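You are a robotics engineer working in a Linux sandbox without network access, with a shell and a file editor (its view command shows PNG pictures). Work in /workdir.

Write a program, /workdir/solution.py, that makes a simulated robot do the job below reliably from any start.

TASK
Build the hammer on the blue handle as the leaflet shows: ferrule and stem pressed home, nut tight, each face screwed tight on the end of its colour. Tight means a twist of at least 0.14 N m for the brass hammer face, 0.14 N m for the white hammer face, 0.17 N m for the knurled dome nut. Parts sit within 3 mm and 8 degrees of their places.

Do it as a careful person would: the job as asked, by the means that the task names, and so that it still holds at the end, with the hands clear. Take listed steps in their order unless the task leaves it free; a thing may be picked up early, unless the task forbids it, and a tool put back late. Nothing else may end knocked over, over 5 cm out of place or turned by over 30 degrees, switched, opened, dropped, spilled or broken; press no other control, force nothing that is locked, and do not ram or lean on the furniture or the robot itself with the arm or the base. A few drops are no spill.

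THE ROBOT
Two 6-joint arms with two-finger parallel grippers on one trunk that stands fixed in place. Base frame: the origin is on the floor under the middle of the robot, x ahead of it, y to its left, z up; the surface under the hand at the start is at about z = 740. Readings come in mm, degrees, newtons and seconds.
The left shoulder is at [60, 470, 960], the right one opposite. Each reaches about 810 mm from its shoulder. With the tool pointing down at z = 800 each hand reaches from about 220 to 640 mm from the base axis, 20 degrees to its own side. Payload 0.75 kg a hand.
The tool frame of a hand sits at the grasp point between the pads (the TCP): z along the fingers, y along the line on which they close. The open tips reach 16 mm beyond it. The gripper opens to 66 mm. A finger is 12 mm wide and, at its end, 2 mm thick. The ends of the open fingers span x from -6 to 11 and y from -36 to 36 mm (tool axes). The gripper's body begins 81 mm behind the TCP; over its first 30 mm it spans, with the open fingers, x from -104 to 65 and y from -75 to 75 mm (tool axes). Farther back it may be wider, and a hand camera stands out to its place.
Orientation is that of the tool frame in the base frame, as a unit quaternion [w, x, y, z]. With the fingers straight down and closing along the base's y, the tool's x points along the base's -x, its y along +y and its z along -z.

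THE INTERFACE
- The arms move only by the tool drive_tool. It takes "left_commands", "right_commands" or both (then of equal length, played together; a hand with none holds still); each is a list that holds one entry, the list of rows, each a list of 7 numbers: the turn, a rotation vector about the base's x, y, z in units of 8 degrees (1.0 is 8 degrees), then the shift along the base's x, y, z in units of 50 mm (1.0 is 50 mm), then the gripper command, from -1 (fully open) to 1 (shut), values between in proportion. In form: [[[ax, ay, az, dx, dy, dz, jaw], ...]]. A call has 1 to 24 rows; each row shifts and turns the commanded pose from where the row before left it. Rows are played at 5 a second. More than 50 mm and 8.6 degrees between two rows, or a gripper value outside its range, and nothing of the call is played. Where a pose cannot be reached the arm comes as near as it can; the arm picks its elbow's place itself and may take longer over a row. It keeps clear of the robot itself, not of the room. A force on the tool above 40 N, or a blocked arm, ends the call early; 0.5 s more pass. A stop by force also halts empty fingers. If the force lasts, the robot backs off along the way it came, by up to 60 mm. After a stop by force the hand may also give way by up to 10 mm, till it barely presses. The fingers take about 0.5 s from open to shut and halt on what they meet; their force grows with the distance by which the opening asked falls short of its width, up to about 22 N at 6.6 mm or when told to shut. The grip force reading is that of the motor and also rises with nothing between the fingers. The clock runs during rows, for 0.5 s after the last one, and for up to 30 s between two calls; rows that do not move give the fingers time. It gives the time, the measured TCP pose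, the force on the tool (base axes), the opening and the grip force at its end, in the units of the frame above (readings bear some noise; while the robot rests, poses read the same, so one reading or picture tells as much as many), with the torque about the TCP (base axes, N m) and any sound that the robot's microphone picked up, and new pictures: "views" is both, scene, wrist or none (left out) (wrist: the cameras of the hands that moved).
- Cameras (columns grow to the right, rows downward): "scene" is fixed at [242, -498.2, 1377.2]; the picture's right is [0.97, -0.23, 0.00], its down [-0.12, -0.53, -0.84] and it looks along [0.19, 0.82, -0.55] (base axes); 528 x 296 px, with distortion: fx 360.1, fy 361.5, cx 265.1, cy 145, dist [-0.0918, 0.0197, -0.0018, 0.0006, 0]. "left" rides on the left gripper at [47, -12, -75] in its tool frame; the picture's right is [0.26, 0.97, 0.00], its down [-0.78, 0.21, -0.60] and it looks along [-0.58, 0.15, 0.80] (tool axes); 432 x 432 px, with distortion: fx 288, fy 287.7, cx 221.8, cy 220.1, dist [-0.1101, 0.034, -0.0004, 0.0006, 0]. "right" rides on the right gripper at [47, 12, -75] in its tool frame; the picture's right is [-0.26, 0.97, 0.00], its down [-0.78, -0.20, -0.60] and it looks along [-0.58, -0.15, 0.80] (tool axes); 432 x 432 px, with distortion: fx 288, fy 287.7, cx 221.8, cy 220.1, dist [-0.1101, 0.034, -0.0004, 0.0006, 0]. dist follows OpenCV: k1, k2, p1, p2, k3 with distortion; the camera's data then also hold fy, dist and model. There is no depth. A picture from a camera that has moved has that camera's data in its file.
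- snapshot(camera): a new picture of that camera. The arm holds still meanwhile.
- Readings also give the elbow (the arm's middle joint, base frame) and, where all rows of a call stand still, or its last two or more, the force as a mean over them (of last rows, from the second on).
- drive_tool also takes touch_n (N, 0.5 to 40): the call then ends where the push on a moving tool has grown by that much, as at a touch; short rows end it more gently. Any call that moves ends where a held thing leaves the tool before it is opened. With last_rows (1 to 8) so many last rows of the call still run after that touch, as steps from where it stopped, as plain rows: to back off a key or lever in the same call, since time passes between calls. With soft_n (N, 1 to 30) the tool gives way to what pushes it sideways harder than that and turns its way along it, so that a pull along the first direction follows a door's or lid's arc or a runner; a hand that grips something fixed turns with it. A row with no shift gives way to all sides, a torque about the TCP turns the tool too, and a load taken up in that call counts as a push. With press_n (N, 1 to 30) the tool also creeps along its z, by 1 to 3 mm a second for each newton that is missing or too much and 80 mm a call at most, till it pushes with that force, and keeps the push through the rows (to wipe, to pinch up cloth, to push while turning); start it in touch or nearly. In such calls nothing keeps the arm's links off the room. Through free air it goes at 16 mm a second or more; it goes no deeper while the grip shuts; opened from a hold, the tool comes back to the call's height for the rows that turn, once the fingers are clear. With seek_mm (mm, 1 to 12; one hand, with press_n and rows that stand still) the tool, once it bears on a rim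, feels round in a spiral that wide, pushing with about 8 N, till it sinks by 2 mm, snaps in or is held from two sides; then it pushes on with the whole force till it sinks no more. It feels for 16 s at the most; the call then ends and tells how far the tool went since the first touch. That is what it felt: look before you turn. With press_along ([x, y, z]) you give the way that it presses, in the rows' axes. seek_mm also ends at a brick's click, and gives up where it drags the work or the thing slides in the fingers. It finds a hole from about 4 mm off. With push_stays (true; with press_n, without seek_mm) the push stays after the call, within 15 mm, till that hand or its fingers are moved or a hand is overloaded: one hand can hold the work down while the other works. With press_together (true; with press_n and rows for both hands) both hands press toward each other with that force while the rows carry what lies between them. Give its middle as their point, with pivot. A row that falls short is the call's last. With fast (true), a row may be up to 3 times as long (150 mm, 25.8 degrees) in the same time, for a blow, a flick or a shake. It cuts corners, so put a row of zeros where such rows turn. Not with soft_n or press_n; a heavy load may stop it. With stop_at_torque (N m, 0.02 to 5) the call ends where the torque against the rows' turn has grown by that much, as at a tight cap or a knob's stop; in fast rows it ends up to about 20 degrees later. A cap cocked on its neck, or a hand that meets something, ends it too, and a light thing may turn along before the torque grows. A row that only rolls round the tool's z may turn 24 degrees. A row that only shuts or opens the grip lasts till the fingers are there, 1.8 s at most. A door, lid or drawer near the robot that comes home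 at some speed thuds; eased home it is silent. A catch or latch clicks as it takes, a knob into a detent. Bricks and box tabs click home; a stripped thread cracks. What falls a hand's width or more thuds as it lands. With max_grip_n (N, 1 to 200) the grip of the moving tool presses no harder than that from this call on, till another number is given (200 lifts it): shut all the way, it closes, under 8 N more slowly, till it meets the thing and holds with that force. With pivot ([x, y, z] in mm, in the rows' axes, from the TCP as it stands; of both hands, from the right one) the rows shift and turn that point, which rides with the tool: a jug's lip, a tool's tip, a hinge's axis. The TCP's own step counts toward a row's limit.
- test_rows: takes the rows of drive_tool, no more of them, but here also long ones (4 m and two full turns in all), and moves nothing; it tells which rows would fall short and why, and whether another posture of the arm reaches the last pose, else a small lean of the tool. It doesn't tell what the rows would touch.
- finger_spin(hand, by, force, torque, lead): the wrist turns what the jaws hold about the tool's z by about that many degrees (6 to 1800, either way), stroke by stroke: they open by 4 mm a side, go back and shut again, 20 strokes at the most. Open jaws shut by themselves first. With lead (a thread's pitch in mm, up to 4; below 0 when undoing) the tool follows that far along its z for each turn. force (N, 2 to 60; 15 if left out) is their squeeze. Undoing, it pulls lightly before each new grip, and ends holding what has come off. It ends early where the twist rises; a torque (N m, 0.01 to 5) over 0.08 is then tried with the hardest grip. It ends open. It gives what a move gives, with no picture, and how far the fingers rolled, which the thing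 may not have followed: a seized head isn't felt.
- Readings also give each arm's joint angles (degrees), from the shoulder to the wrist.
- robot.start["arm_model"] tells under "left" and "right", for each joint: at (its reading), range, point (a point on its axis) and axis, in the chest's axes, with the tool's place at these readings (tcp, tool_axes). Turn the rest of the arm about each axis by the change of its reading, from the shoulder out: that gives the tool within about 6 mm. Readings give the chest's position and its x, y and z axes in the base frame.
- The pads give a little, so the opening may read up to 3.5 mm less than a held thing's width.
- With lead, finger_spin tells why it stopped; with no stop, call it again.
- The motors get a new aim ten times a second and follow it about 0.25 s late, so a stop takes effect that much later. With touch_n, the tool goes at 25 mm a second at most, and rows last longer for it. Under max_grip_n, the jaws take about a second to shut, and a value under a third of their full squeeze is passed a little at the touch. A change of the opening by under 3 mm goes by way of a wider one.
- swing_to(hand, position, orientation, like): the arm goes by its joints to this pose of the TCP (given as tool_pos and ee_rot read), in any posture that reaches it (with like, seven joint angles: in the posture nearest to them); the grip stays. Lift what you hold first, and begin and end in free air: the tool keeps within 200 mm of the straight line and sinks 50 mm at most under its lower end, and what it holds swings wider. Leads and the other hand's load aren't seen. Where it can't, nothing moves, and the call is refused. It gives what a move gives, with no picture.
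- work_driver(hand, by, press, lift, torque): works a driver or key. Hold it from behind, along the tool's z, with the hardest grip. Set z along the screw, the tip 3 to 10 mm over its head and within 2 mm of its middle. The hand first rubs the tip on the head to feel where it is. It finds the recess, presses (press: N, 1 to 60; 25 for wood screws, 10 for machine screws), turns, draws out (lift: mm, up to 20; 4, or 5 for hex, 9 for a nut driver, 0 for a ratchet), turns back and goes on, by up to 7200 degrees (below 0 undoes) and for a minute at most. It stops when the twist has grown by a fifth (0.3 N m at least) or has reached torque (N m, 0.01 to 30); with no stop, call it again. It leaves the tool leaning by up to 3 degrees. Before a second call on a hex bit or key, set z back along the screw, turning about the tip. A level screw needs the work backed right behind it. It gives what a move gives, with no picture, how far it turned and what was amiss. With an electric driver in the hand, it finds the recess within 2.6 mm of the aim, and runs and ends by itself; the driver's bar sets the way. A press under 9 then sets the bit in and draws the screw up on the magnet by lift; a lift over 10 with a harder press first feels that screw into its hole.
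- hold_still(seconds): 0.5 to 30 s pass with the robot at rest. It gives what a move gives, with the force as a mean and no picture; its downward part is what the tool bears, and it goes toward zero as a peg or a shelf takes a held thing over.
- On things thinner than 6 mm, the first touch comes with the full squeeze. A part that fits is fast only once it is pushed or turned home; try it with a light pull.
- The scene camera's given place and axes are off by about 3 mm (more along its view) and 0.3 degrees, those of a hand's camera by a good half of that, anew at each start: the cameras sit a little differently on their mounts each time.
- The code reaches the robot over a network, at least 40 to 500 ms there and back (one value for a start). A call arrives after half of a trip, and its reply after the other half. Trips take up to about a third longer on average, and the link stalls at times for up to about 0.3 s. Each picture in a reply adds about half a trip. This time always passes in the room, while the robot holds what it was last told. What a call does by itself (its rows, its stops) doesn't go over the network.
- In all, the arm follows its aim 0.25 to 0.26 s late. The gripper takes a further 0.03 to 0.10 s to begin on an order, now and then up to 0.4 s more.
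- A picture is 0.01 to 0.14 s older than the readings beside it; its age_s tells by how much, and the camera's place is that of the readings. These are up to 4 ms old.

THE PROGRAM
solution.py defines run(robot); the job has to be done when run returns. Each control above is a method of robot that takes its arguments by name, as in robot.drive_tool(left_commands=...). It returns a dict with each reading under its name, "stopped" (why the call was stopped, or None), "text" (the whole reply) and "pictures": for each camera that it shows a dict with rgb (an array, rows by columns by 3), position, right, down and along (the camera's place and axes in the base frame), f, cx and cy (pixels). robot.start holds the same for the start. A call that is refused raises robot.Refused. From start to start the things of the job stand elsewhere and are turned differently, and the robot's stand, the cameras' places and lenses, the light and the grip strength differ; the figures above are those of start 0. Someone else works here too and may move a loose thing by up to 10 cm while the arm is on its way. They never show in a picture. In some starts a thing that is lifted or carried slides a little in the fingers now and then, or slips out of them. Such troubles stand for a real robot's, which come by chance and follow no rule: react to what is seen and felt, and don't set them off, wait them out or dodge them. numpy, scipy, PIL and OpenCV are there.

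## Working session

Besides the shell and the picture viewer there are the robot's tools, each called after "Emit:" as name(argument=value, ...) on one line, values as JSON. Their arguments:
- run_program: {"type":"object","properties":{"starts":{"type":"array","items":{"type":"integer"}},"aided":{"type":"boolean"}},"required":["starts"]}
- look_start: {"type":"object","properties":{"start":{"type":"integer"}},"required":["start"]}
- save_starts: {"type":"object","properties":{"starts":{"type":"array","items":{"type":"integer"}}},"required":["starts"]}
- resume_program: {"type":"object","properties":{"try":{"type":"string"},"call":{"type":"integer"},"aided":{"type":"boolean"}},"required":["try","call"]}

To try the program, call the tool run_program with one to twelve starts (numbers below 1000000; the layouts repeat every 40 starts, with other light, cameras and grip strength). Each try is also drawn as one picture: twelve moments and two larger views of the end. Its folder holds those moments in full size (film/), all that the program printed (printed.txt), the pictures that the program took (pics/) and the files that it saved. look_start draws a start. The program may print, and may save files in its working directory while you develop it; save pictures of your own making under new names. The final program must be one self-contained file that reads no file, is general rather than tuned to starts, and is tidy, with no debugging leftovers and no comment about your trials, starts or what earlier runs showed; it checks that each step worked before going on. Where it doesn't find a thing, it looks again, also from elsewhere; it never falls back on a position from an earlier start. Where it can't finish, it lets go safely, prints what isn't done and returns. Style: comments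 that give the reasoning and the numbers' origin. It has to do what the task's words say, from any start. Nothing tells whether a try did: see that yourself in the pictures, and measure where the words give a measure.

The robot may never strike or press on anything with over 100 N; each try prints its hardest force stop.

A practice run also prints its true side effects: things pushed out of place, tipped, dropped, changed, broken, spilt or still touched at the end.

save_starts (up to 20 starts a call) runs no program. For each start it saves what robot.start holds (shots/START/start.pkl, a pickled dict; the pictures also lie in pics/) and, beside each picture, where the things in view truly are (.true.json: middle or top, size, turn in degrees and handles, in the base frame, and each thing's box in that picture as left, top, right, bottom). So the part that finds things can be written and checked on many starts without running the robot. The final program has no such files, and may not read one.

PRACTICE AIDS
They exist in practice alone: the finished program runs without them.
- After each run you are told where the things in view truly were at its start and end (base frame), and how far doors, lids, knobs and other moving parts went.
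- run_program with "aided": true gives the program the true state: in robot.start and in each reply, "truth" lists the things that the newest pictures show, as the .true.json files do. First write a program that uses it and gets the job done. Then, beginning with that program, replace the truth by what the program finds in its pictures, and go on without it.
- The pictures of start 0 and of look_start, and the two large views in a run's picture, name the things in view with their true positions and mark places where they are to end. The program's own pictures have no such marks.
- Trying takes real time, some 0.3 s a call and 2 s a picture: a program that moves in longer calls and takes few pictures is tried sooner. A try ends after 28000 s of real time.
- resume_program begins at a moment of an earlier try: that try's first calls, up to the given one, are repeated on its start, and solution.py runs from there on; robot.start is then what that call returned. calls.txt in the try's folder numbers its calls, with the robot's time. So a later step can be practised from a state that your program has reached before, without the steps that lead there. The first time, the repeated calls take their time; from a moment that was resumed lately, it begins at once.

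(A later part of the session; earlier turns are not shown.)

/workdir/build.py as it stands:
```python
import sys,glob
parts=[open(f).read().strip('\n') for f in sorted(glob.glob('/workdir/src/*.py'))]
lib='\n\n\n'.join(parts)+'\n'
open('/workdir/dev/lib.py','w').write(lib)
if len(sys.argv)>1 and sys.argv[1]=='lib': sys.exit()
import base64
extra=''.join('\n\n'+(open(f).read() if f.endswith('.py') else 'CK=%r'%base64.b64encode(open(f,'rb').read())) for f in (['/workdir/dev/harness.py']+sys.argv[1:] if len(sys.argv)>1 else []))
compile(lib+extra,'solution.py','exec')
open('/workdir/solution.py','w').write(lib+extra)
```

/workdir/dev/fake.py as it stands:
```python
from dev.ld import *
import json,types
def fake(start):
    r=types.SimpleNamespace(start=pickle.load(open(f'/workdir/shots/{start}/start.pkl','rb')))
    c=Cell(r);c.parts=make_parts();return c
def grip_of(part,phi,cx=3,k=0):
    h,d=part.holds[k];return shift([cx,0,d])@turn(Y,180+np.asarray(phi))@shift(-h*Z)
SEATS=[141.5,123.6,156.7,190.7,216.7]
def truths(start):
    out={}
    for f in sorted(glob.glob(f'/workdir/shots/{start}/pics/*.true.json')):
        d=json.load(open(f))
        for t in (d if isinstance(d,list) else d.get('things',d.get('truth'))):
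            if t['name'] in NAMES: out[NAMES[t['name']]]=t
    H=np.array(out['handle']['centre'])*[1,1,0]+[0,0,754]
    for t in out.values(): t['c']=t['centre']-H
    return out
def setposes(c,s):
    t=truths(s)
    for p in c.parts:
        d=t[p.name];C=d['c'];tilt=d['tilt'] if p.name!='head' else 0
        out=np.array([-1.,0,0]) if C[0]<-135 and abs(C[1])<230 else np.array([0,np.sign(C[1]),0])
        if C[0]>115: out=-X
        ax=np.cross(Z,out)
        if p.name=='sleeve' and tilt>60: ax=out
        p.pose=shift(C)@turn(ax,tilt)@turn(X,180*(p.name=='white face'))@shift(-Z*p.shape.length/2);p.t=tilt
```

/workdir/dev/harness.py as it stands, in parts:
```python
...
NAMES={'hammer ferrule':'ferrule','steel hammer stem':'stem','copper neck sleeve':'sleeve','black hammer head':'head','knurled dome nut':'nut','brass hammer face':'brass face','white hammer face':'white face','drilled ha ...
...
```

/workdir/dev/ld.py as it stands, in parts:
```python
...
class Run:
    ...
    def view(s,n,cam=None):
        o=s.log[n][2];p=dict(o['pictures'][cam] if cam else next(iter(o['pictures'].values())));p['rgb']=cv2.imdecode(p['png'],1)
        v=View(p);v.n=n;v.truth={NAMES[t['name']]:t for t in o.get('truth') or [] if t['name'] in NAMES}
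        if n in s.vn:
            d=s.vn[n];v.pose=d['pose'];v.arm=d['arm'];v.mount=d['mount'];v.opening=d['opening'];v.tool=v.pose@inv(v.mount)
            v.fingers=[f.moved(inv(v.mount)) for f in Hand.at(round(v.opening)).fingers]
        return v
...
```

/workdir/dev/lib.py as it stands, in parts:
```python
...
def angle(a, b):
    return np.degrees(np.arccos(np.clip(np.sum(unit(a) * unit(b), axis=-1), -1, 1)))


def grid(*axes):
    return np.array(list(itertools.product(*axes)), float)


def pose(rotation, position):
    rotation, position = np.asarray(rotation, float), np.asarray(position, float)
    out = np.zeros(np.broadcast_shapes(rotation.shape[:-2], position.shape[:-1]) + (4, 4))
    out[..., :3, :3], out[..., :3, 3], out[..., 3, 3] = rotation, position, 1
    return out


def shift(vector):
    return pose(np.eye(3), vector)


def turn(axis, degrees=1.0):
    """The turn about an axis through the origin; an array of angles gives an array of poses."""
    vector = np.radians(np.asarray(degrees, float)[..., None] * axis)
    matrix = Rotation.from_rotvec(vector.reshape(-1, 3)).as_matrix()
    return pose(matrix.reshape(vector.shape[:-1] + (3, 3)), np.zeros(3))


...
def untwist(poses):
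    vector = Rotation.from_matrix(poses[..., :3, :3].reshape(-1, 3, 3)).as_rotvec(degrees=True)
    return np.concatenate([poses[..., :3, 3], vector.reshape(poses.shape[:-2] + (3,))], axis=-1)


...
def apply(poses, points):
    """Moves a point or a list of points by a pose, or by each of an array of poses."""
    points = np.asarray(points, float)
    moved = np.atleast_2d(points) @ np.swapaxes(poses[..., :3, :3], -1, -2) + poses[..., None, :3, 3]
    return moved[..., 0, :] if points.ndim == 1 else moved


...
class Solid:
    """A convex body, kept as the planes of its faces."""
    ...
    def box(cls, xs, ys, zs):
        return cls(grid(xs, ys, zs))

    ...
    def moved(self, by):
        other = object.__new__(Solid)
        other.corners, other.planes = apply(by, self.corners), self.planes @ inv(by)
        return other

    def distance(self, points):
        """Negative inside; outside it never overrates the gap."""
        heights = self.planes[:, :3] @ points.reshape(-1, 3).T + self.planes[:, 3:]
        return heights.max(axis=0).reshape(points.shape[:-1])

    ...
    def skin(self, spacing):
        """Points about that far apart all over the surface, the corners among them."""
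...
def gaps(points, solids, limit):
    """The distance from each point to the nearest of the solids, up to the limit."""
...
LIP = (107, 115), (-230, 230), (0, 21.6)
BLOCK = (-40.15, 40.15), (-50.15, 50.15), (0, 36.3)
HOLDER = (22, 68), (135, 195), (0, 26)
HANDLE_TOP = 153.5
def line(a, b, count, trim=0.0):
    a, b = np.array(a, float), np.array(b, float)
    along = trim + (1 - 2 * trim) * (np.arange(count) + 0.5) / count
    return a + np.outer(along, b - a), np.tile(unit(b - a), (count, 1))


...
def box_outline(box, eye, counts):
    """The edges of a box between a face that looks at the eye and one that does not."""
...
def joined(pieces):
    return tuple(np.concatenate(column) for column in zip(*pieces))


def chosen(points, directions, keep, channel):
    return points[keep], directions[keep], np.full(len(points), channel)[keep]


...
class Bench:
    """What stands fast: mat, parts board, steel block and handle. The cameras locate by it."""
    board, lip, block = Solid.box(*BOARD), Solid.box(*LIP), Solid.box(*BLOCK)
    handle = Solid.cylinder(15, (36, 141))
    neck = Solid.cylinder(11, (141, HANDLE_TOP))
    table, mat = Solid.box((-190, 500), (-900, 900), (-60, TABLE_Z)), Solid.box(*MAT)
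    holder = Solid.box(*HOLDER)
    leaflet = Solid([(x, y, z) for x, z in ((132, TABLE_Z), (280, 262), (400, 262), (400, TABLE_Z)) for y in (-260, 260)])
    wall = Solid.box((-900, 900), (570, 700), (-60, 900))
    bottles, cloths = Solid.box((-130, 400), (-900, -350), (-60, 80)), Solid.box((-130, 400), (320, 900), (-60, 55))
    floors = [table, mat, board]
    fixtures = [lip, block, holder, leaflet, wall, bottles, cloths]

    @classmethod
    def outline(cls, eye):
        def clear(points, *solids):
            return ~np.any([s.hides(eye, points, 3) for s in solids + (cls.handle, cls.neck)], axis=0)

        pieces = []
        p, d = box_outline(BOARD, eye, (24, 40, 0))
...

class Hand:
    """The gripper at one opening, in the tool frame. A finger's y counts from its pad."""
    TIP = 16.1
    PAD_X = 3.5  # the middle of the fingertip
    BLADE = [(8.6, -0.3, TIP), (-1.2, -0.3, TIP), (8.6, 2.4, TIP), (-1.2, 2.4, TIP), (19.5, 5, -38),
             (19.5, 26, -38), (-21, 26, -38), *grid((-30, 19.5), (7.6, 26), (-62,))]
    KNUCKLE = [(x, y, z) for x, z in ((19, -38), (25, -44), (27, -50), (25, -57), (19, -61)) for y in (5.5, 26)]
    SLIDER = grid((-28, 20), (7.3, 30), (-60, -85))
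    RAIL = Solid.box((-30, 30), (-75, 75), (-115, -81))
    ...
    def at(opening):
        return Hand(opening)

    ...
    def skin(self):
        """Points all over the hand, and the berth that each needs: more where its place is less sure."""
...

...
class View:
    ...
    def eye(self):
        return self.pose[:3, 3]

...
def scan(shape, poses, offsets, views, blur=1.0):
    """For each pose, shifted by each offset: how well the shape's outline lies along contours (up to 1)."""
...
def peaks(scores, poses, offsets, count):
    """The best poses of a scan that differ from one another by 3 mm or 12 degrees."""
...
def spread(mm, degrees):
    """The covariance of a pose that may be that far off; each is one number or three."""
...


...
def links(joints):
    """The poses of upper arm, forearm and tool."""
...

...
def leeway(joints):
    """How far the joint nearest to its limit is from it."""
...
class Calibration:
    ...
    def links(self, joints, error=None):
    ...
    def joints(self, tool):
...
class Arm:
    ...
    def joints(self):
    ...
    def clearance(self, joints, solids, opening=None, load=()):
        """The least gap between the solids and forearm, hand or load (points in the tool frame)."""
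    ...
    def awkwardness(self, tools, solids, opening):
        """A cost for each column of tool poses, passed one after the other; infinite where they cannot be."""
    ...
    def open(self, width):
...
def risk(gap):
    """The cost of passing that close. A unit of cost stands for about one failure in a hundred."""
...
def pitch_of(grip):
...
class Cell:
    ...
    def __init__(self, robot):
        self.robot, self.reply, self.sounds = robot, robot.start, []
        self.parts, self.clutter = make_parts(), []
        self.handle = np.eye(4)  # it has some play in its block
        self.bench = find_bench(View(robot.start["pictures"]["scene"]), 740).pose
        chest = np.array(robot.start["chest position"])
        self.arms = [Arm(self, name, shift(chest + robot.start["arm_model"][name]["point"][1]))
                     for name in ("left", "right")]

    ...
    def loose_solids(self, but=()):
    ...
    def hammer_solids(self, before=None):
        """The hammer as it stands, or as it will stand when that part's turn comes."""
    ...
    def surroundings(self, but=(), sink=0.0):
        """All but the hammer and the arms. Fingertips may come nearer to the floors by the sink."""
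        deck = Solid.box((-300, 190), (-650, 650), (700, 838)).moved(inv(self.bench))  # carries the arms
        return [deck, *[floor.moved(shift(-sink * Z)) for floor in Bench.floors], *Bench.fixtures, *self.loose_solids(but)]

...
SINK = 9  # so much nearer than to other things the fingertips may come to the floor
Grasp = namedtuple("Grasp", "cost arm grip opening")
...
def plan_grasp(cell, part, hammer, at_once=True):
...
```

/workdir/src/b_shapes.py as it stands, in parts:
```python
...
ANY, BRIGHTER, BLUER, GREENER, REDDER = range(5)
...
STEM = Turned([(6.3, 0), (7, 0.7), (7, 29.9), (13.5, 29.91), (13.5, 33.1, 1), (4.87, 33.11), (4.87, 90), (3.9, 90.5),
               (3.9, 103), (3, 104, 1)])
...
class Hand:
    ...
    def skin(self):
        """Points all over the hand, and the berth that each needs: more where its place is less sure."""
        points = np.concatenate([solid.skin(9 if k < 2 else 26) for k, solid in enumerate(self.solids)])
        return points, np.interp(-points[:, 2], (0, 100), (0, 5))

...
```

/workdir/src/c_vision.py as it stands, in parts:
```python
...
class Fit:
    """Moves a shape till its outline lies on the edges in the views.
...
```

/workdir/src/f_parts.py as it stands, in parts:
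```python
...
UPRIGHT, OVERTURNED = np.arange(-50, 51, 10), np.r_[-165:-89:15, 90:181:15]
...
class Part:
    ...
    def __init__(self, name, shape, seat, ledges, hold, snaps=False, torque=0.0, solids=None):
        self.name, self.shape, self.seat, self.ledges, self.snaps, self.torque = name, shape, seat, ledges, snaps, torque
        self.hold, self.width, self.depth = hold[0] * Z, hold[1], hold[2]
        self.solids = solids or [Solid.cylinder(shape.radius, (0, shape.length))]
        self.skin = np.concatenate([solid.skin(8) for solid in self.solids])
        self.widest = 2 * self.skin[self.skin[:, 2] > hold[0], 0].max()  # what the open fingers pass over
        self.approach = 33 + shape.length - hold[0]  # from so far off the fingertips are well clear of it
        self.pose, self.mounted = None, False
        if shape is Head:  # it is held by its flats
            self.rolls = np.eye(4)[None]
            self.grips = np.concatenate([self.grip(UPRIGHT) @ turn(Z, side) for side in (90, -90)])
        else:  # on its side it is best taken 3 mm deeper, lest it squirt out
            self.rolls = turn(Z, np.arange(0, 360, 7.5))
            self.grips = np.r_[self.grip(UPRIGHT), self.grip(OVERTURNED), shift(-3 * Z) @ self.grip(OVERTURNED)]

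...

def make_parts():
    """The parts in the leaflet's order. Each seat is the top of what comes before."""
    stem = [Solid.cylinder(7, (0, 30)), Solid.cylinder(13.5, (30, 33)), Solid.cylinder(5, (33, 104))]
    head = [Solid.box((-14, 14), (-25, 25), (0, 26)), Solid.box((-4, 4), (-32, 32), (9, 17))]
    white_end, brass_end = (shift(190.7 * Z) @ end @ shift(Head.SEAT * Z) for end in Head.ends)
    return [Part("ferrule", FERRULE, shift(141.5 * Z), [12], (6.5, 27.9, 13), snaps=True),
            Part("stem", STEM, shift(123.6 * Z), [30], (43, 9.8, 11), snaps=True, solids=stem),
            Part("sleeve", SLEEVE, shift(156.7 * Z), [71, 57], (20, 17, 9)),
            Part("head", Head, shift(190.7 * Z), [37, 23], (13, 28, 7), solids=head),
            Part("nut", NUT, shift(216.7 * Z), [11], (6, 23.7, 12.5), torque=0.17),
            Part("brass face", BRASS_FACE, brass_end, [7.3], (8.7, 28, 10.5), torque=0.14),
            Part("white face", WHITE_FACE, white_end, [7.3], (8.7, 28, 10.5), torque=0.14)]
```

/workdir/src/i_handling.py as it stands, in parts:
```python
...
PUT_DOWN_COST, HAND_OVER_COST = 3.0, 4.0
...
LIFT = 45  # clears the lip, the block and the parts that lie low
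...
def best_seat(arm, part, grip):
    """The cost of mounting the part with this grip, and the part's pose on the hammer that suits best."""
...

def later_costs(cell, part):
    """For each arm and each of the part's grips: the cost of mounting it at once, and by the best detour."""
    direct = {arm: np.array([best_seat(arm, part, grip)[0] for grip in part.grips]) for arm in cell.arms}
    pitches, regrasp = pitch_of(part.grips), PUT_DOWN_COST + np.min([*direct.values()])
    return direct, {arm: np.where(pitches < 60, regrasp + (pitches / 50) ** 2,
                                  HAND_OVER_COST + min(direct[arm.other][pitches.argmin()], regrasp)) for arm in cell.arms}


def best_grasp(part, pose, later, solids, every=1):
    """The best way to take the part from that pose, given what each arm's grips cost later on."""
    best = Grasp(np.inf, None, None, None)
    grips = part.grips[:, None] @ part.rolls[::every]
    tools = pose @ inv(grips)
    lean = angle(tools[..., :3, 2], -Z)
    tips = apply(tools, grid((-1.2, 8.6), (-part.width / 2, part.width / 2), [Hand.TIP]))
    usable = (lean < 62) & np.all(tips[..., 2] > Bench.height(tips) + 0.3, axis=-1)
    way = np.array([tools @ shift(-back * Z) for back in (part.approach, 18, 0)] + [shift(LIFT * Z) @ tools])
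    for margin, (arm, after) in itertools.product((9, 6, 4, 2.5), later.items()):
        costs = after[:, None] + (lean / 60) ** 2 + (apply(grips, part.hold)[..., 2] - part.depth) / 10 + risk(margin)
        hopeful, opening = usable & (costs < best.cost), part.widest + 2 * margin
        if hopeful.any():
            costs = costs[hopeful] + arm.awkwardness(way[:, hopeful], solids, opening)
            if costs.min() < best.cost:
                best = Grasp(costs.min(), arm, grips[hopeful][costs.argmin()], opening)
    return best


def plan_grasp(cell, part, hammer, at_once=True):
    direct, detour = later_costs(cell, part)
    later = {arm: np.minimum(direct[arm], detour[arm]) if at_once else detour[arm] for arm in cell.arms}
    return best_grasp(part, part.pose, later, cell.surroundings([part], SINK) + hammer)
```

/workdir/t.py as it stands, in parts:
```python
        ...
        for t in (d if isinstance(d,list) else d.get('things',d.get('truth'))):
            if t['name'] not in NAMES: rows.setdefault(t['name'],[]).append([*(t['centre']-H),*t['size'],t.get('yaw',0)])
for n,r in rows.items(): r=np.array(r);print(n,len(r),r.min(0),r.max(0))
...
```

View /workdir/v/a.png

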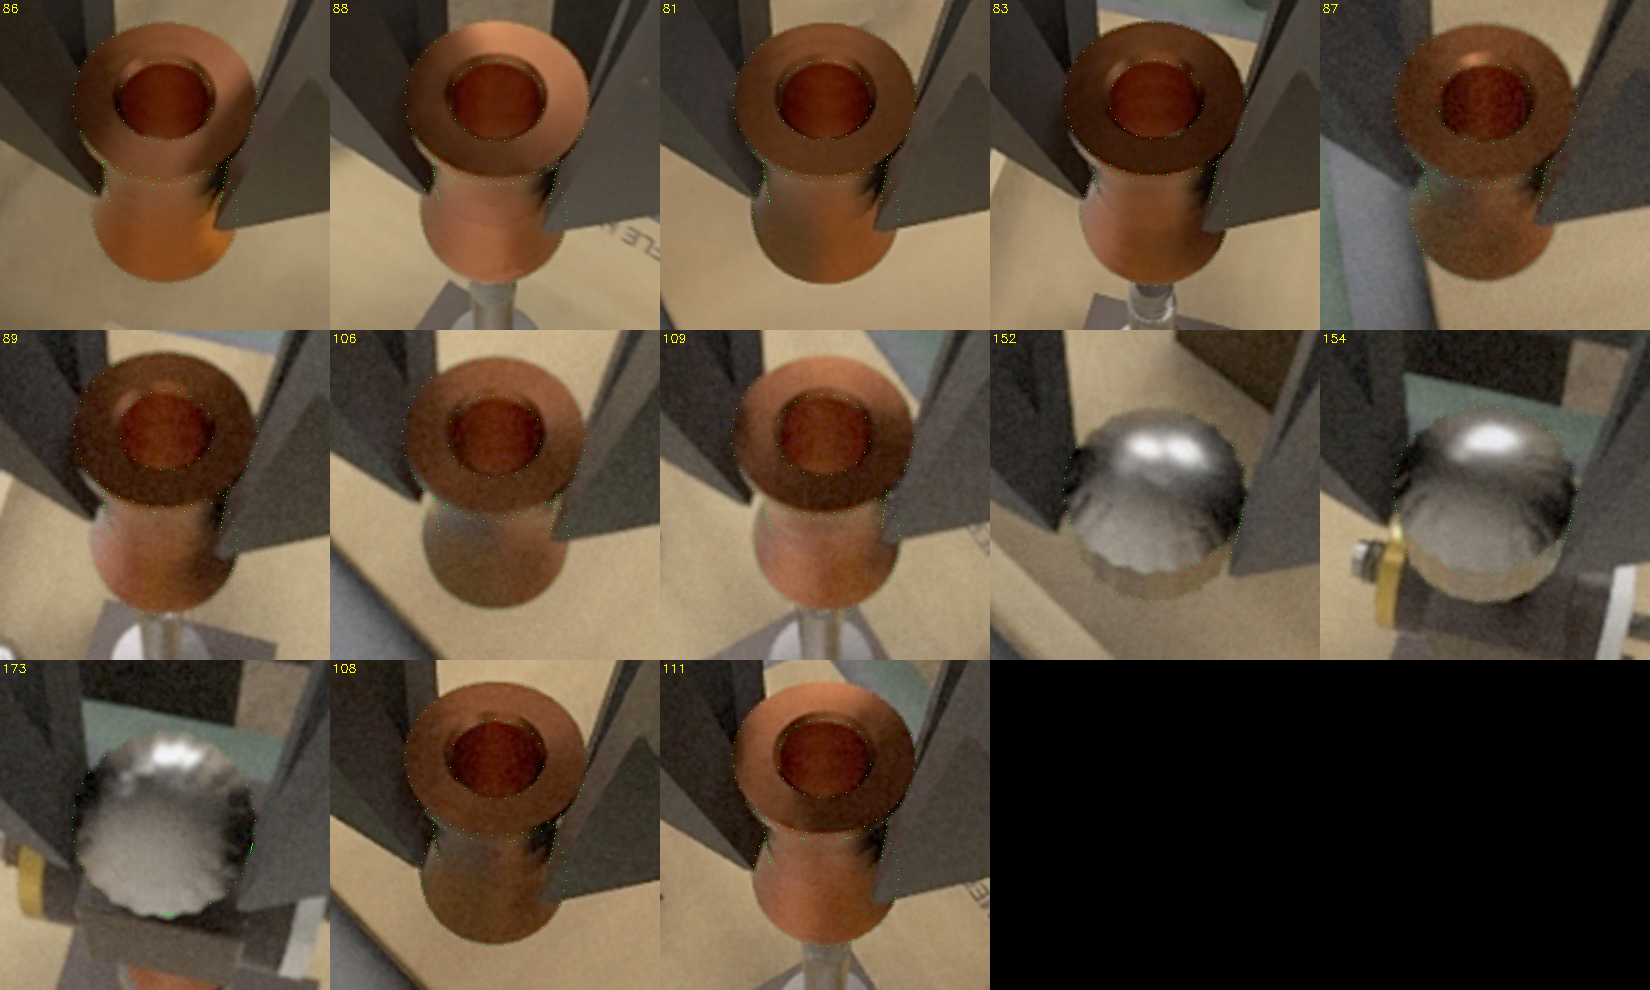

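```bash
cd /workdir && rm -f v/*; sed -i "s/\*t\['size'\]/*t.get('size',[0,0,0])/" t.py && python3 t.py
```

```text
orange tin lid 228 [-136. -317.   -7.   52.   52.   14. -101.] [  28. -299.   -7.   52.   52.   14.  -61.]
hammer parts board 120 [-10.   0.   7. 460. 250.  38. -90.] [-10.   0.   7. 460. 250.  38. -90.]
small wax tin 207 [ -85. -390.    4.   47.   47.   36.  -90.] [   5. -390.    4.   47.   47.   36.  -90.]
polish bottle 111 [ -85. -470.   29.   34.   34.   87.  -90.] [   5. -470.   29.   34.   34.   87.  -90.]
yellow duster 51 [-43. 432.   7.   0.   0.   0.   0.] [-42. 432.   7.   0.   0.   0.   0.]
pink cloth 6 [201. 379.  10.   0.   0.   0.   0.] [201. 379.  10.   0.   0.   0.   0.]
hammer leaflet 36 [236. -17. 121. 420. 193. 265. -93.] [274.  19. 121. 420. 193. 265. -88.]
orange t-shirt 6 [  70. -749.   -2.    0.    0.    0.    0.] [  70. -749.   -2.    0.    0.    0.    0.]
brown polish stand 6 [ 105. -411.    1.  252.   66.   30.  -90.] [ 105. -411.    1.  252.   66.   30.  -90.]
9
```

View /workdir/v/a.png

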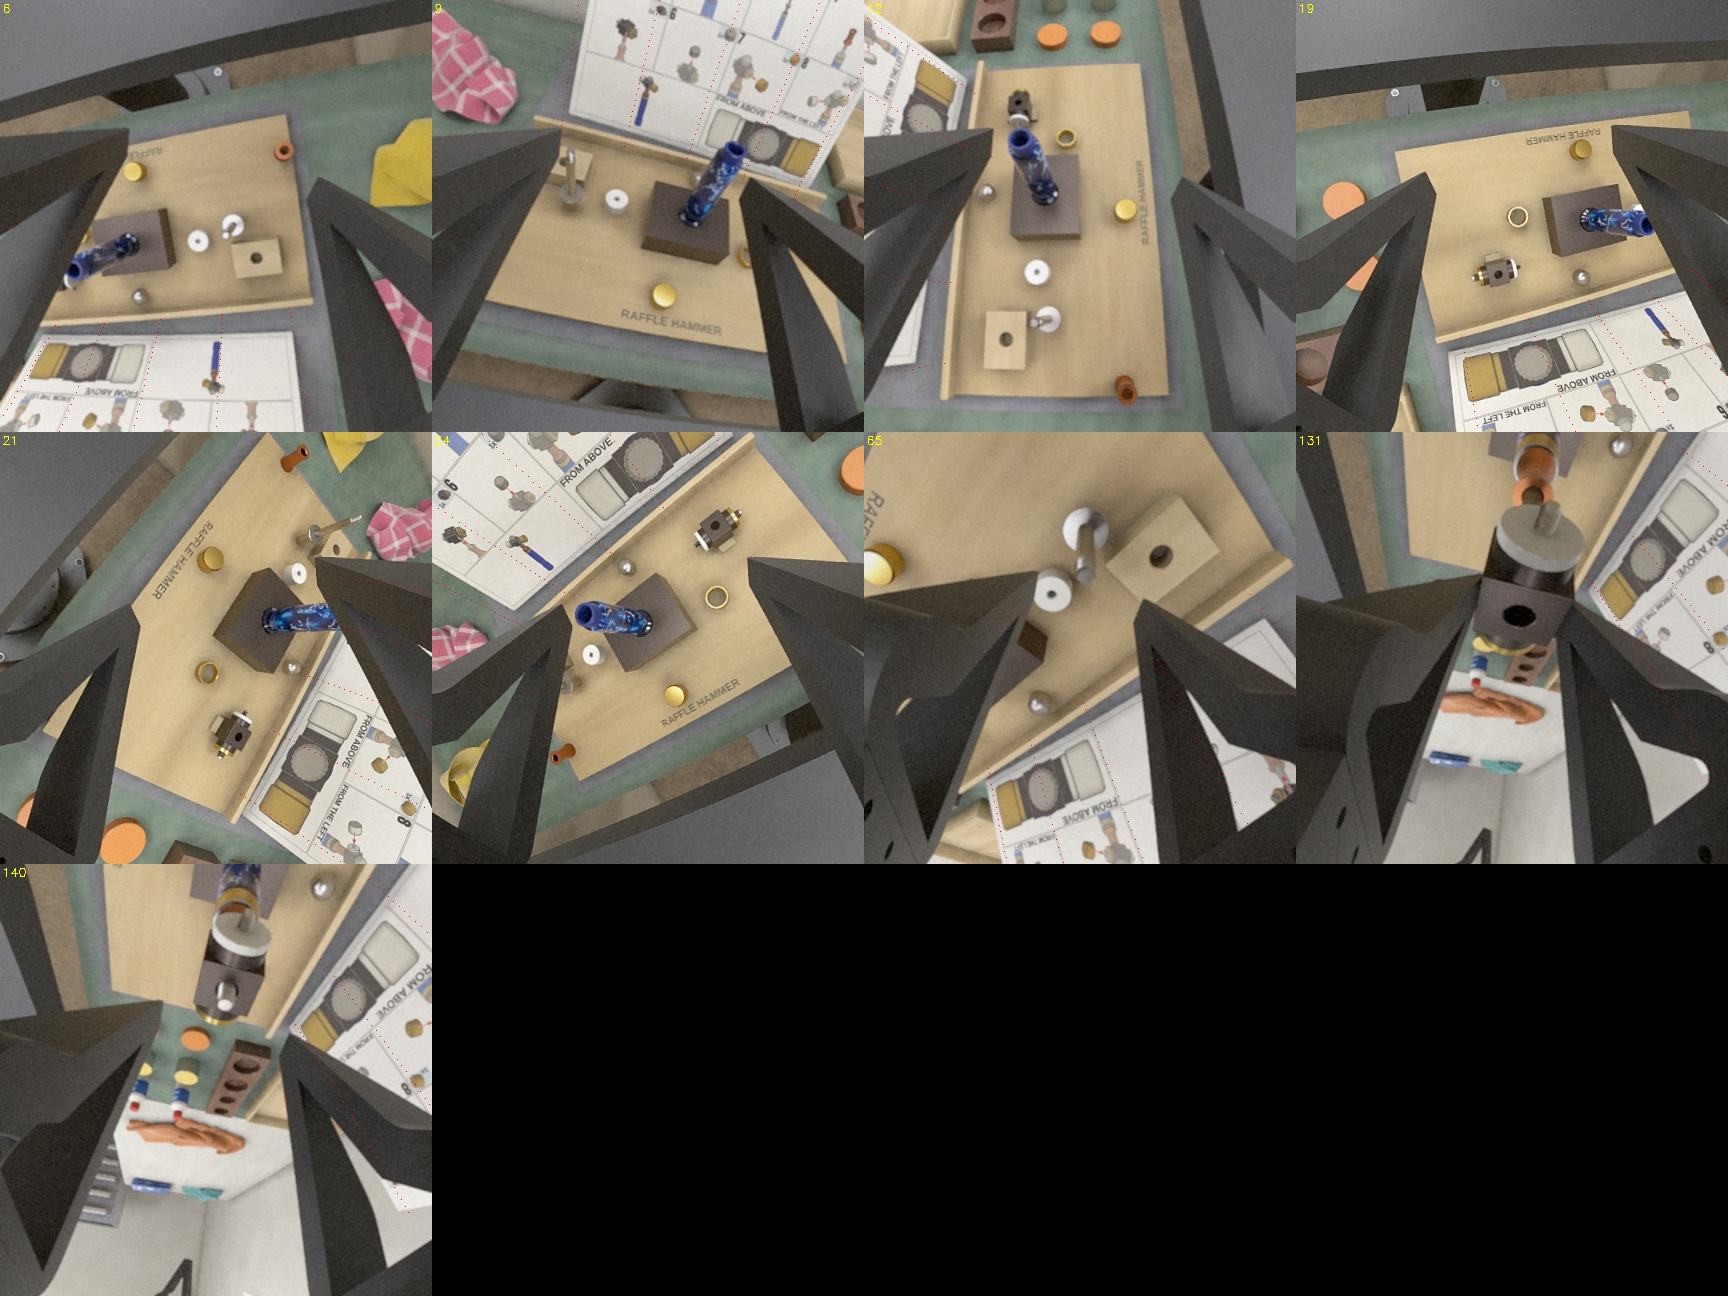

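```bash
cd /workdir && rm -f v/*; cat > t.py <<'E'
from dev.fake import *
r=Run('020_start21');vs=[r.view(n) for n in list(r.vn)[:8]]
class Sheet:
    @staticmethod
    def outline(eye):
        return chosen(*joined([line((0,-210,0),(0,210,0),60),line((0,210,0),(0,210,250),30),line((0,-210,250),(0,-210,0),30)]),slice(None),ANY)
poses=shift([155,0,-12])@turn(Z,np.arange(-4,4.1,1))[:,None]@turn(Y,np.arange(20,45,2.));poses=poses.reshape(-1,4,4)
off=grid(np.arange(-25,30,2),np.arange(-24,25,2),[0])
sc=scan(Sheet,poses,off,vs);P=peaks(sc,poses,off,1)[0]
f=Fit(Sheet,P,vs,spread(5,2),(4,3,2));print(sc.max(),f.support,f.count,untwist(f.pose))
class Box:
    def __init__(s,b): s.b=b
    def outline(s,eye): return chosen(*box_outline(s.b,eye,(14,14,6)),slice(None),ANY)
vs2=vs+[r.view(65)]
best=[]
for wx in range(32,50,2):
  for wy in range(44,66,2):
    for h in range(18,34,2):
        off=grid(np.arange(40,50,1),np.arange(160,171,1),[0]);sc=scan(Box(((-wx/2,wx/2),(-wy/2,wy/2),(0,h))),[shift([45,165,0])],off-(45,165,0),[vs2[0],vs2[2],vs2[3],vs2[-1]],0.7);best.append((sc.max(),wx,wy,h,off[sc.argmax()]))
best.sort(key=lambda b:-b[0]);print(best[:4])
E
time python3 t.py
```

```text
0.48746825687301526 0.9585376676135963 493 [154.49 -11.8   -5.14   0.75  29.49  -2.98]
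[(np.float64(0.478723075958059), 38, 60, 30, array([ 45., 165.,   0.])), (np.float64(0.47606189869964755), 38, 60, 28, array([ 45., 165.,   0.])), (np.float64(0.4758801990165775), 40, 60, 26, array([ 46., 166.,   0.])), (np.float64(0.4741481843269933), 38, 58, 30, array([ 45., 166.,   0.]))]
real	0m6.925s
user	0m7.088s
sys	0m0.040s
```

```bash
cd /workdir && python3 - <<'E'
s=open('src/b_shapes.py').read()
s=s.replace("HOLDER = (22, 68), (135, 195), (0, 26)","HOLDER = (25, 65), (135, 195), (0, 30)")
a=s.index("    leaflet = Solid(");b=s.index("    wall = ")
s=s[:a]+s[b:]
s=s.replace("holder, leaflet, wall","holder, wall")
s=s.replace('''class Hand:''','''class Leaflet:
    """An A3 sheet on a stand, from the middle of its lower edge; it leans back by 30 degrees."""
    solid = Solid.box((-3, 150), (-215, 215), (-12, 300))

    @staticmethod
    def stood(x, yaw=0.0):
        return shift((x, 0, -5)) @ turn(Z, yaw) @ turn(Y, 30)

    @staticmethod
    def outline(eye):
        corners = [(0, -210, 250), (0, -210, 0), (0, 210, 0), (0, 210, 250)]
        return chosen(*joined([line(a, b, 30) for a, b in zip(corners, corners[1:])]), slice(None), ANY)


class Hand:''')
open('src/b_shapes.py','w').write(s)
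s=open('src/g_cell.py').read()
s=s.replace("""        self.handle = np.eye(4)  # it has some play in its block
""","""        self.handle = np.eye(4)  # it has some play in its block
        self.leaflet = Leaflet.stood(LIP[0][1] + 10)  # as near as it can be, till it is seen
""")
s=s.replace("""        return [deck, *[floor.moved(shift(-sink * Z)) for floor in Bench.floors], *Bench.fixtures, *self.loose_solids(but)]""","""        floors = [floor.moved(shift(-sink * Z)) for floor in Bench.floors]
        return [deck, Leaflet.solid.moved(self.leaflet), *floors, *Bench.fixtures, *self.loose_solids(but)]""")
open('src/g_cell.py','w').write(s)
s=open('dev/fake.py').read()
s=s.replace("if t['name'] in NAMES: out[NAMES[t['name']]]=t","out[NAMES.get(t['name'],t['name'])]=t")
s+="""    if 'hammer leaflet' in t:
        l=t['hammer leaflet'];c.leaflet=shift(Y*l['c'][1])@Leaflet.stood(l['c'][0]-96.5,l['yaw']+90)
"""
open('dev/fake.py','w').write(s)
E
python3 build.py lib; cat > t.py <<'E'
from dev.fake import *
import lib
names=['deck','leaflet','table','mat','board','lip','block','holder','wall','bottles','cloths']
hn=['blade','blade','knuckle','knuckle','slider','slider','rail','camera','bracket','motor']
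for s,k in((2,0),(3,6),(7,5),(11,0),(24,0),(26,5),(34,0),(21,4),(18,1),(29,2),(24,2),(7,2)):
    c=fake(s);setposes(c,s);p=c.parts[k]
    g=plan_grasp(c,p,c.hammer_solids())
    sol=c.surroundings([p],SINK)+c.hammer_solids();nm=names+['part']*(len(sol)-13)+['handle','neck']
    if g.arm is None:
        best=(-99,)
        for a in c.arms:
            G=(p.grips[:,None]@p.rolls).reshape(-1,4,4);T=p.pose@inv(G);q=a.calibration.joints(T);ok=(leeway(q)>0)&(T[:,2,2]<-.45)
            if ok.any():
                cl=a.clearance(q[ok],sol,p.widest+5)
                if cl.max()>best[0]: best=(cl.max(),a,G[ok][cl.argmax()],p.widest+5)
        g=Grasp(np.inf,*best[1:])
    a=g.arm;T=p.pose@inv(g.grip);out={}
    for W,tag in((T,''),(T@shift(-p.approach*Z),'^'),(shift(45*Z)@T,'!')):
      for h,n in zip(Hand.at(round(g.opening)).solids,hn):
        for o,m in zip(sol,nm):
            d=o.distance(apply(W,h.skin(6))).min()
            if d<10 and d<out.get(n+'-'+m,99)-1: out[n+'-'+m+tag]=min(round(float(d),1),out.get(n+'-'+m+tag,99))
    f=a.calibration.links(a.calibration.joints(T))[1];out['fore']=round(float(gaps(apply(f,a.FOREARM_POINTS),sol,99).min()-45))
    print(s,p.name,'leaf %.0f'%c.leaflet[0,3],a.name,'cost %.1f pitch %.0f open %.0f'%(g.cost,pitch_of(g.grip),g.opening),'z',T[:3,2],'x',T[:3,0],out)
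E
python3 t.py
```

```text
2 ferrule leaf 125 left cost 8.3 pitch 0 open 46 z [ 0. -0. -1.] x [ 0.87 -0.5   0.  ] {'blade-block': 6.5, 'blade-lip': 0.8, 'bracket-handle': 6.8, 'fore': 28}
3 white face leaf 125 left cost 32.6 pitch 165 open 33 z [-0.1  -0.24 -0.97] x [-0.37 -0.89  0.26] {'blade-block': 0.2, 'blade-lip': 2.9, 'fore': 39}
7 brass face leaf 174 left cost 16.4 pitch 10 open 36 z [ 0.12 -0.12 -0.98] x [-0.7   0.7  -0.17] {'blade-lip': -1.0, 'blade-block': 4.2, 'rail-handle': 9.7, 'camera-handle': 4.8, 'motor-handle': 8.3, 'rail-handle^': 7.0, 'rail-neck^': 8.4, 'camera-neck^': 8.6, 'camera-neck!': 8.6, 'fore': 18}
11 ferrule leaf 178 left cost 1.9 pitch 0 open 46 z [-0.  0. -1.] x [-1.  0.  0.] {'blade-lip': 8.4, 'camera-handle': 7.3, 'fore': 28}
24 ferrule leaf 146 left cost 16.1 pitch 10 open 36 z [ 0.15 -0.09 -0.98] x [-0.85  0.49 -0.17] {'blade-lip': -2.6, 'camera-handle': 6.7, 'camera-handle^': 1.4, 'camera-neck^': 4.2, 'fore': 18}
26 brass face leaf 140 right cost inf pitch 40 open 33 z [ 0.39  0.51 -0.77] x [0.47 0.61 0.64] {'blade-lip': -2.6, 'blade-part': 9.1, 'blade-block': 1.2, 'bracket-part': 3.6, 'fore': 54}
34 ferrule leaf 125 left cost inf pitch 30 open 33 z [-0.07 -0.5  -0.87] x [ 0.11  0.86 -0.5 ] {'blade-lip': -0.4, 'blade-block': 3.8, 'knuckle-block': 6.8, 'rail-leaflet': 5.3, 'rail-handle': 7.0, 'fore': 44}
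21 nut leaf 154 left cost 2.2 pitch 0 open 42 z [-0.  0. -1.] x [-0.99  0.13  0.  ] {'blade-lip': 7.9, 'camera-handle': 5.1, 'camera-neck^': 8.9, 'camera-neck!': 8.9, 'fore': 30}
18 stem leaf 176 left cost 5.1 pitch 20 open 28 z [ 0.6  -0.21 -0.77] x [-0.71 -0.57 -0.4 ] {'blade-leaflet': 3.5, 'blade-lip': 7.6, 'knuckle-lip': 8.0, 'camera-handle^': 3.3, 'camera-neck^': 1.6, 'fore': 13}
29 sleeve leaf 125 right cost inf pitch 50 open 28 z [ 0.77  0.   -0.64] x [-0.64  0.   -0.77] {'blade-leaflet': -5.2, 'blade-lip': -2.8, 'blade-part': 7.3, 'knuckle-part': 5.6, 'slider-part': 6.5, 'rail-block': 9.3, 'camera-part': -10.4, 'fore': 54}
24 sleeve leaf 146 left cost 11.1 pitch 90 open 35 z [-0.38 -0.1  -0.92] x [ 0.   -0.99  0.1 ] {'blade-table': 6.1, 'blade-mat': 4.1, 'blade-board': 2.8, 'fore': 53}
7 sleeve leaf 174 left cost 7.9 pitch 90 open 41 z [-0.1   0.13 -0.99] x [-0.99 -0.    0.1 ] {'blade-mat': 8.2, 'blade-board': 3.9, 'fore': 54}
```

```bash
cd /workdir && python3 - <<'E'
s=open('src/f_parts.py').read()
a=s.index("        if shape is Head:");b=s.index("def make_parts")
s=s[:a]+'''        # For each way to grip it: the grip, and a cost for how poor it is. Rolls leave its shape as it is.
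        if shape is Head:
            self.rolls = np.eye(4)[None]
            ways = [(self.grip(pitch) @ turn(Z, flat), 0) for pitch, flat in grid(UPRIGHT, (90, -90))]
        else:
            self.rolls = turn(Z, np.arange(0, 360, 7.5))
            ways = [(self.grip(pitch), 0.3 * (abs(pitch) > 60)) for pitch in (*UPRIGHT, *OVERTURNED)]
            ways += [(shift(-3 * Z) @ self.grip(pitch), 0) for pitch in OVERTURNED]  # on its side it may squirt out
        if shape not in (Head, STEM):
            ways += [(self.rim_grip(pitch, skew), 1.5 + (skew / 10) ** 2)
                     for pitch, skew in grid((*range(-40, 41, 10), *range(150, 211, 10)), range(-14, 15, 7))]
        self.grips, self.grip_costs = map(np.array, zip(*ways))

    def grip(self, pitch):
        """A part that is to be screwed lies near the axis of the wrist's roll, any other in the pads' middle."""
        aside = 0.8 if pitch == 0 and self.torque else Hand.PAD_X
        return shift((aside, 0, self.depth)) @ turn(Y, 180 + pitch) @ shift(-self.hold)

    def rim_grip(self, pitch, skew):
        """A makeshift to get the part out of a tight spot: the higher fingertip is 5 mm below its rim."""
        rims = self.shape.outside[self.shape.outside[:, 0] > 0.9 * self.shape.radius, 1]
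        height, depth = rims.max() - 3 if pitch < 90 else 3, Hand.TIP - 2 - self.shape.radius * np.radians(abs(skew))
        return shift((Hand.PAD_X, 0, depth)) @ turn(X, skew) @ turn(Y, 180 + pitch) @ shift(-height * Z)


'''+s[b:]
open('src/f_parts.py','w').write(s)
s=open('src/i_handling.py').read()
a=s.index("def later_costs");b=s.index("def plan_grasp")
s=s[:a]+'''def later_costs(cell, part):
    """For each arm and each of the part's grips: the cost of mounting it at once, and by the best detour."""
    direct = {arm: np.array([best_seat(arm, part, grip)[0] if cost == 0 else np.inf
                             for grip, cost in zip(part.grips, part.grip_costs)]) for arm in cell.arms}
    pitches, regrasp = pitch_of(part.grips), PUT_DOWN_COST + np.min([*direct.values()])
    return direct, {arm: np.where(pitches < 60, regrasp + (pitches / 50) ** 2,
                                  HAND_OVER_COST + min(direct[arm.other][pitches.argmin()], regrasp)) for arm in cell.arms}


def best_grasp(part, pose, later, solids, every=1):
    """The best way to take the part from that pose, given what each arm's grips cost later on."""
    best = Grasp(np.inf, None, None, None)
    for these, margin, arm in itertools.product((part.grip_costs < 1, part.grip_costs >= 1), (9, 6, 4, 2.5), later):
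        costs = later[arm] + part.grip_costs + risk(margin)
        these = these & (costs < best.cost)
        grips = (part.grips[these, None] @ part.rolls[::every]).reshape(-1, 4, 4)
        tools = pose @ inv(grips)
        lean = angle(tools[:, :3, 2], -Z)
        costs = np.repeat(costs[these], len(part.rolls[::every])) + (lean / 60) ** 2
        tips = apply(tools, grid((-1.2, 8.6), (-part.width / 2, part.width / 2), [Hand.TIP]))
        hopeful = (costs < best.cost) & (lean < 62) & np.all(tips[..., 2] > Bench.height(tips) + 0.3, axis=-1)
        if hopeful.any():
            tools, opening = tools[hopeful], part.widest + 2 * margin
            way = np.array([tools @ shift(-back * Z) for back in (part.approach, 18, 0)] + [shift(LIFT * Z) @ tools])
            costs = costs[hopeful] + arm.awkwardness(way, solids, opening)
            if costs.min() < best.cost:
                best = Grasp(costs.min(), arm, grips[hopeful][costs.argmin()], opening)
    return best


'''+s[b:]
open('src/i_handling.py','w').write(s)
s=open('src/b_shapes.py').read()
s=s.replace("(0, 100), (0, 5))","(0, 100), (0, 2))")
open('src/b_shapes.py','w').write(s)
s=open('dev/fake.py').read()
s=s.replace("    if 'hammer leaflet' in t:","    c.leaflet=Leaflet.stood(150)\n    if 'hammer leaflet' in t:")
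open('dev/fake.py','w').write(s)
E
python3 build.py lib; time python3 t.py; cp t.py dev/tight.py
```

```text
2 ferrule leaf 150 left cost 1.6 pitch 0 open 46 z [-0.  0. -1.] x [-1.  0.  0.] {'blade-lip': 9.4, 'camera-handle': 6.5, 'fore': 32}
3 white face leaf 150 left cost 12.0 pitch 163 open 46 z [-0.1  -0.28 -0.96] x [-0.95 -0.25  0.17] {'blade-block': 8.0, 'camera-handle': 4.7, 'bracket-leaflet': 9.9, 'camera-neck!': 8.5, 'fore': 44}
7 brass face leaf 174 left cost 6.9 pitch 7 open 46 z [-0.02 -0.12 -0.99] x [-0.99  0.13  0.  ] {'blade-lip': 7.1, 'camera-handle': 7.4, 'fore': 32}
11 ferrule leaf 178 left cost 1.6 pitch 0 open 46 z [-0.  0. -1.] x [-1.  0.  0.] {'blade-lip': 8.4, 'camera-handle': 7.3, 'fore': 28}
24 ferrule leaf 146 right cost 6.1 pitch 12 open 46 z [ 0.17  0.12 -0.98] x [0.98 0.   0.17] {'blade-lip': 9.9, 'fore': 30}
26 brass face leaf 140 right cost 15.3 pitch 33 open 36 z [ 0.41  0.36 -0.84] x [0.84 0.22 0.5 ] {'blade-lip': 3.0, 'blade-part': 4.0, 'blade-block': 6.1, 'rail-handle': 6.3, 'fore': 54}
34 ferrule leaf 150 left cost 10.1 pitch 7 open 36 z [ 0.09 -0.09 -0.99] x [-0.71 -0.71  0.  ] {'blade-block': 2.8, 'blade-lip': 3.9, 'rail-handle': 9.2, 'camera-handle': 6.1, 'motor-handle': 7.7, 'camera-handle^': 2.8, 'camera-neck^': 5.3, 'camera-neck!': 10.0, 'fore': 21}
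21 nut leaf 154 left cost 1.2 pitch 0 open 42 z [-0.  0. -1.] x [-0.99  0.13  0.  ] {'blade-lip': 7.9, 'camera-handle': 5.1, 'camera-neck^': 8.9, 'camera-neck!': 8.9, 'fore': 30}
18 stem leaf 176 left cost 4.8 pitch 20 open 28 z [ 0.57 -0.13 -0.81] x [-0.79 -0.36 -0.5 ] {'blade-leaflet': 3.9, 'camera-handle^': 2.7, 'camera-neck^': 0.7, 'fore': 5}
29 sleeve leaf 150 right cost 13.6 pitch 31 open 35 z [ 0.45  0.25 -0.86] x [0.84 0.22 0.5 ] {'blade-lip': -1.2, 'fore': 54}
24 sleeve leaf 146 left cost 11.4 pitch 90 open 35 z [-0.38 -0.1  -0.92] x [ 0.   -0.99  0.1 ] {'blade-table': 6.1, 'blade-mat': 4.1, 'blade-board': 2.8, 'fore': 53}
7 sleeve leaf 174 left cost 8.1 pitch 90 open 41 z [-0.1   0.   -0.99] x [-0.99  0.    0.1 ] {'blade-mat': 8.2, 'blade-board': 4.1, 'slider-cloths': 9.5, 'fore': 54}
real	0m34.748s
user	0m37.396s
sys	0m0.396s
```

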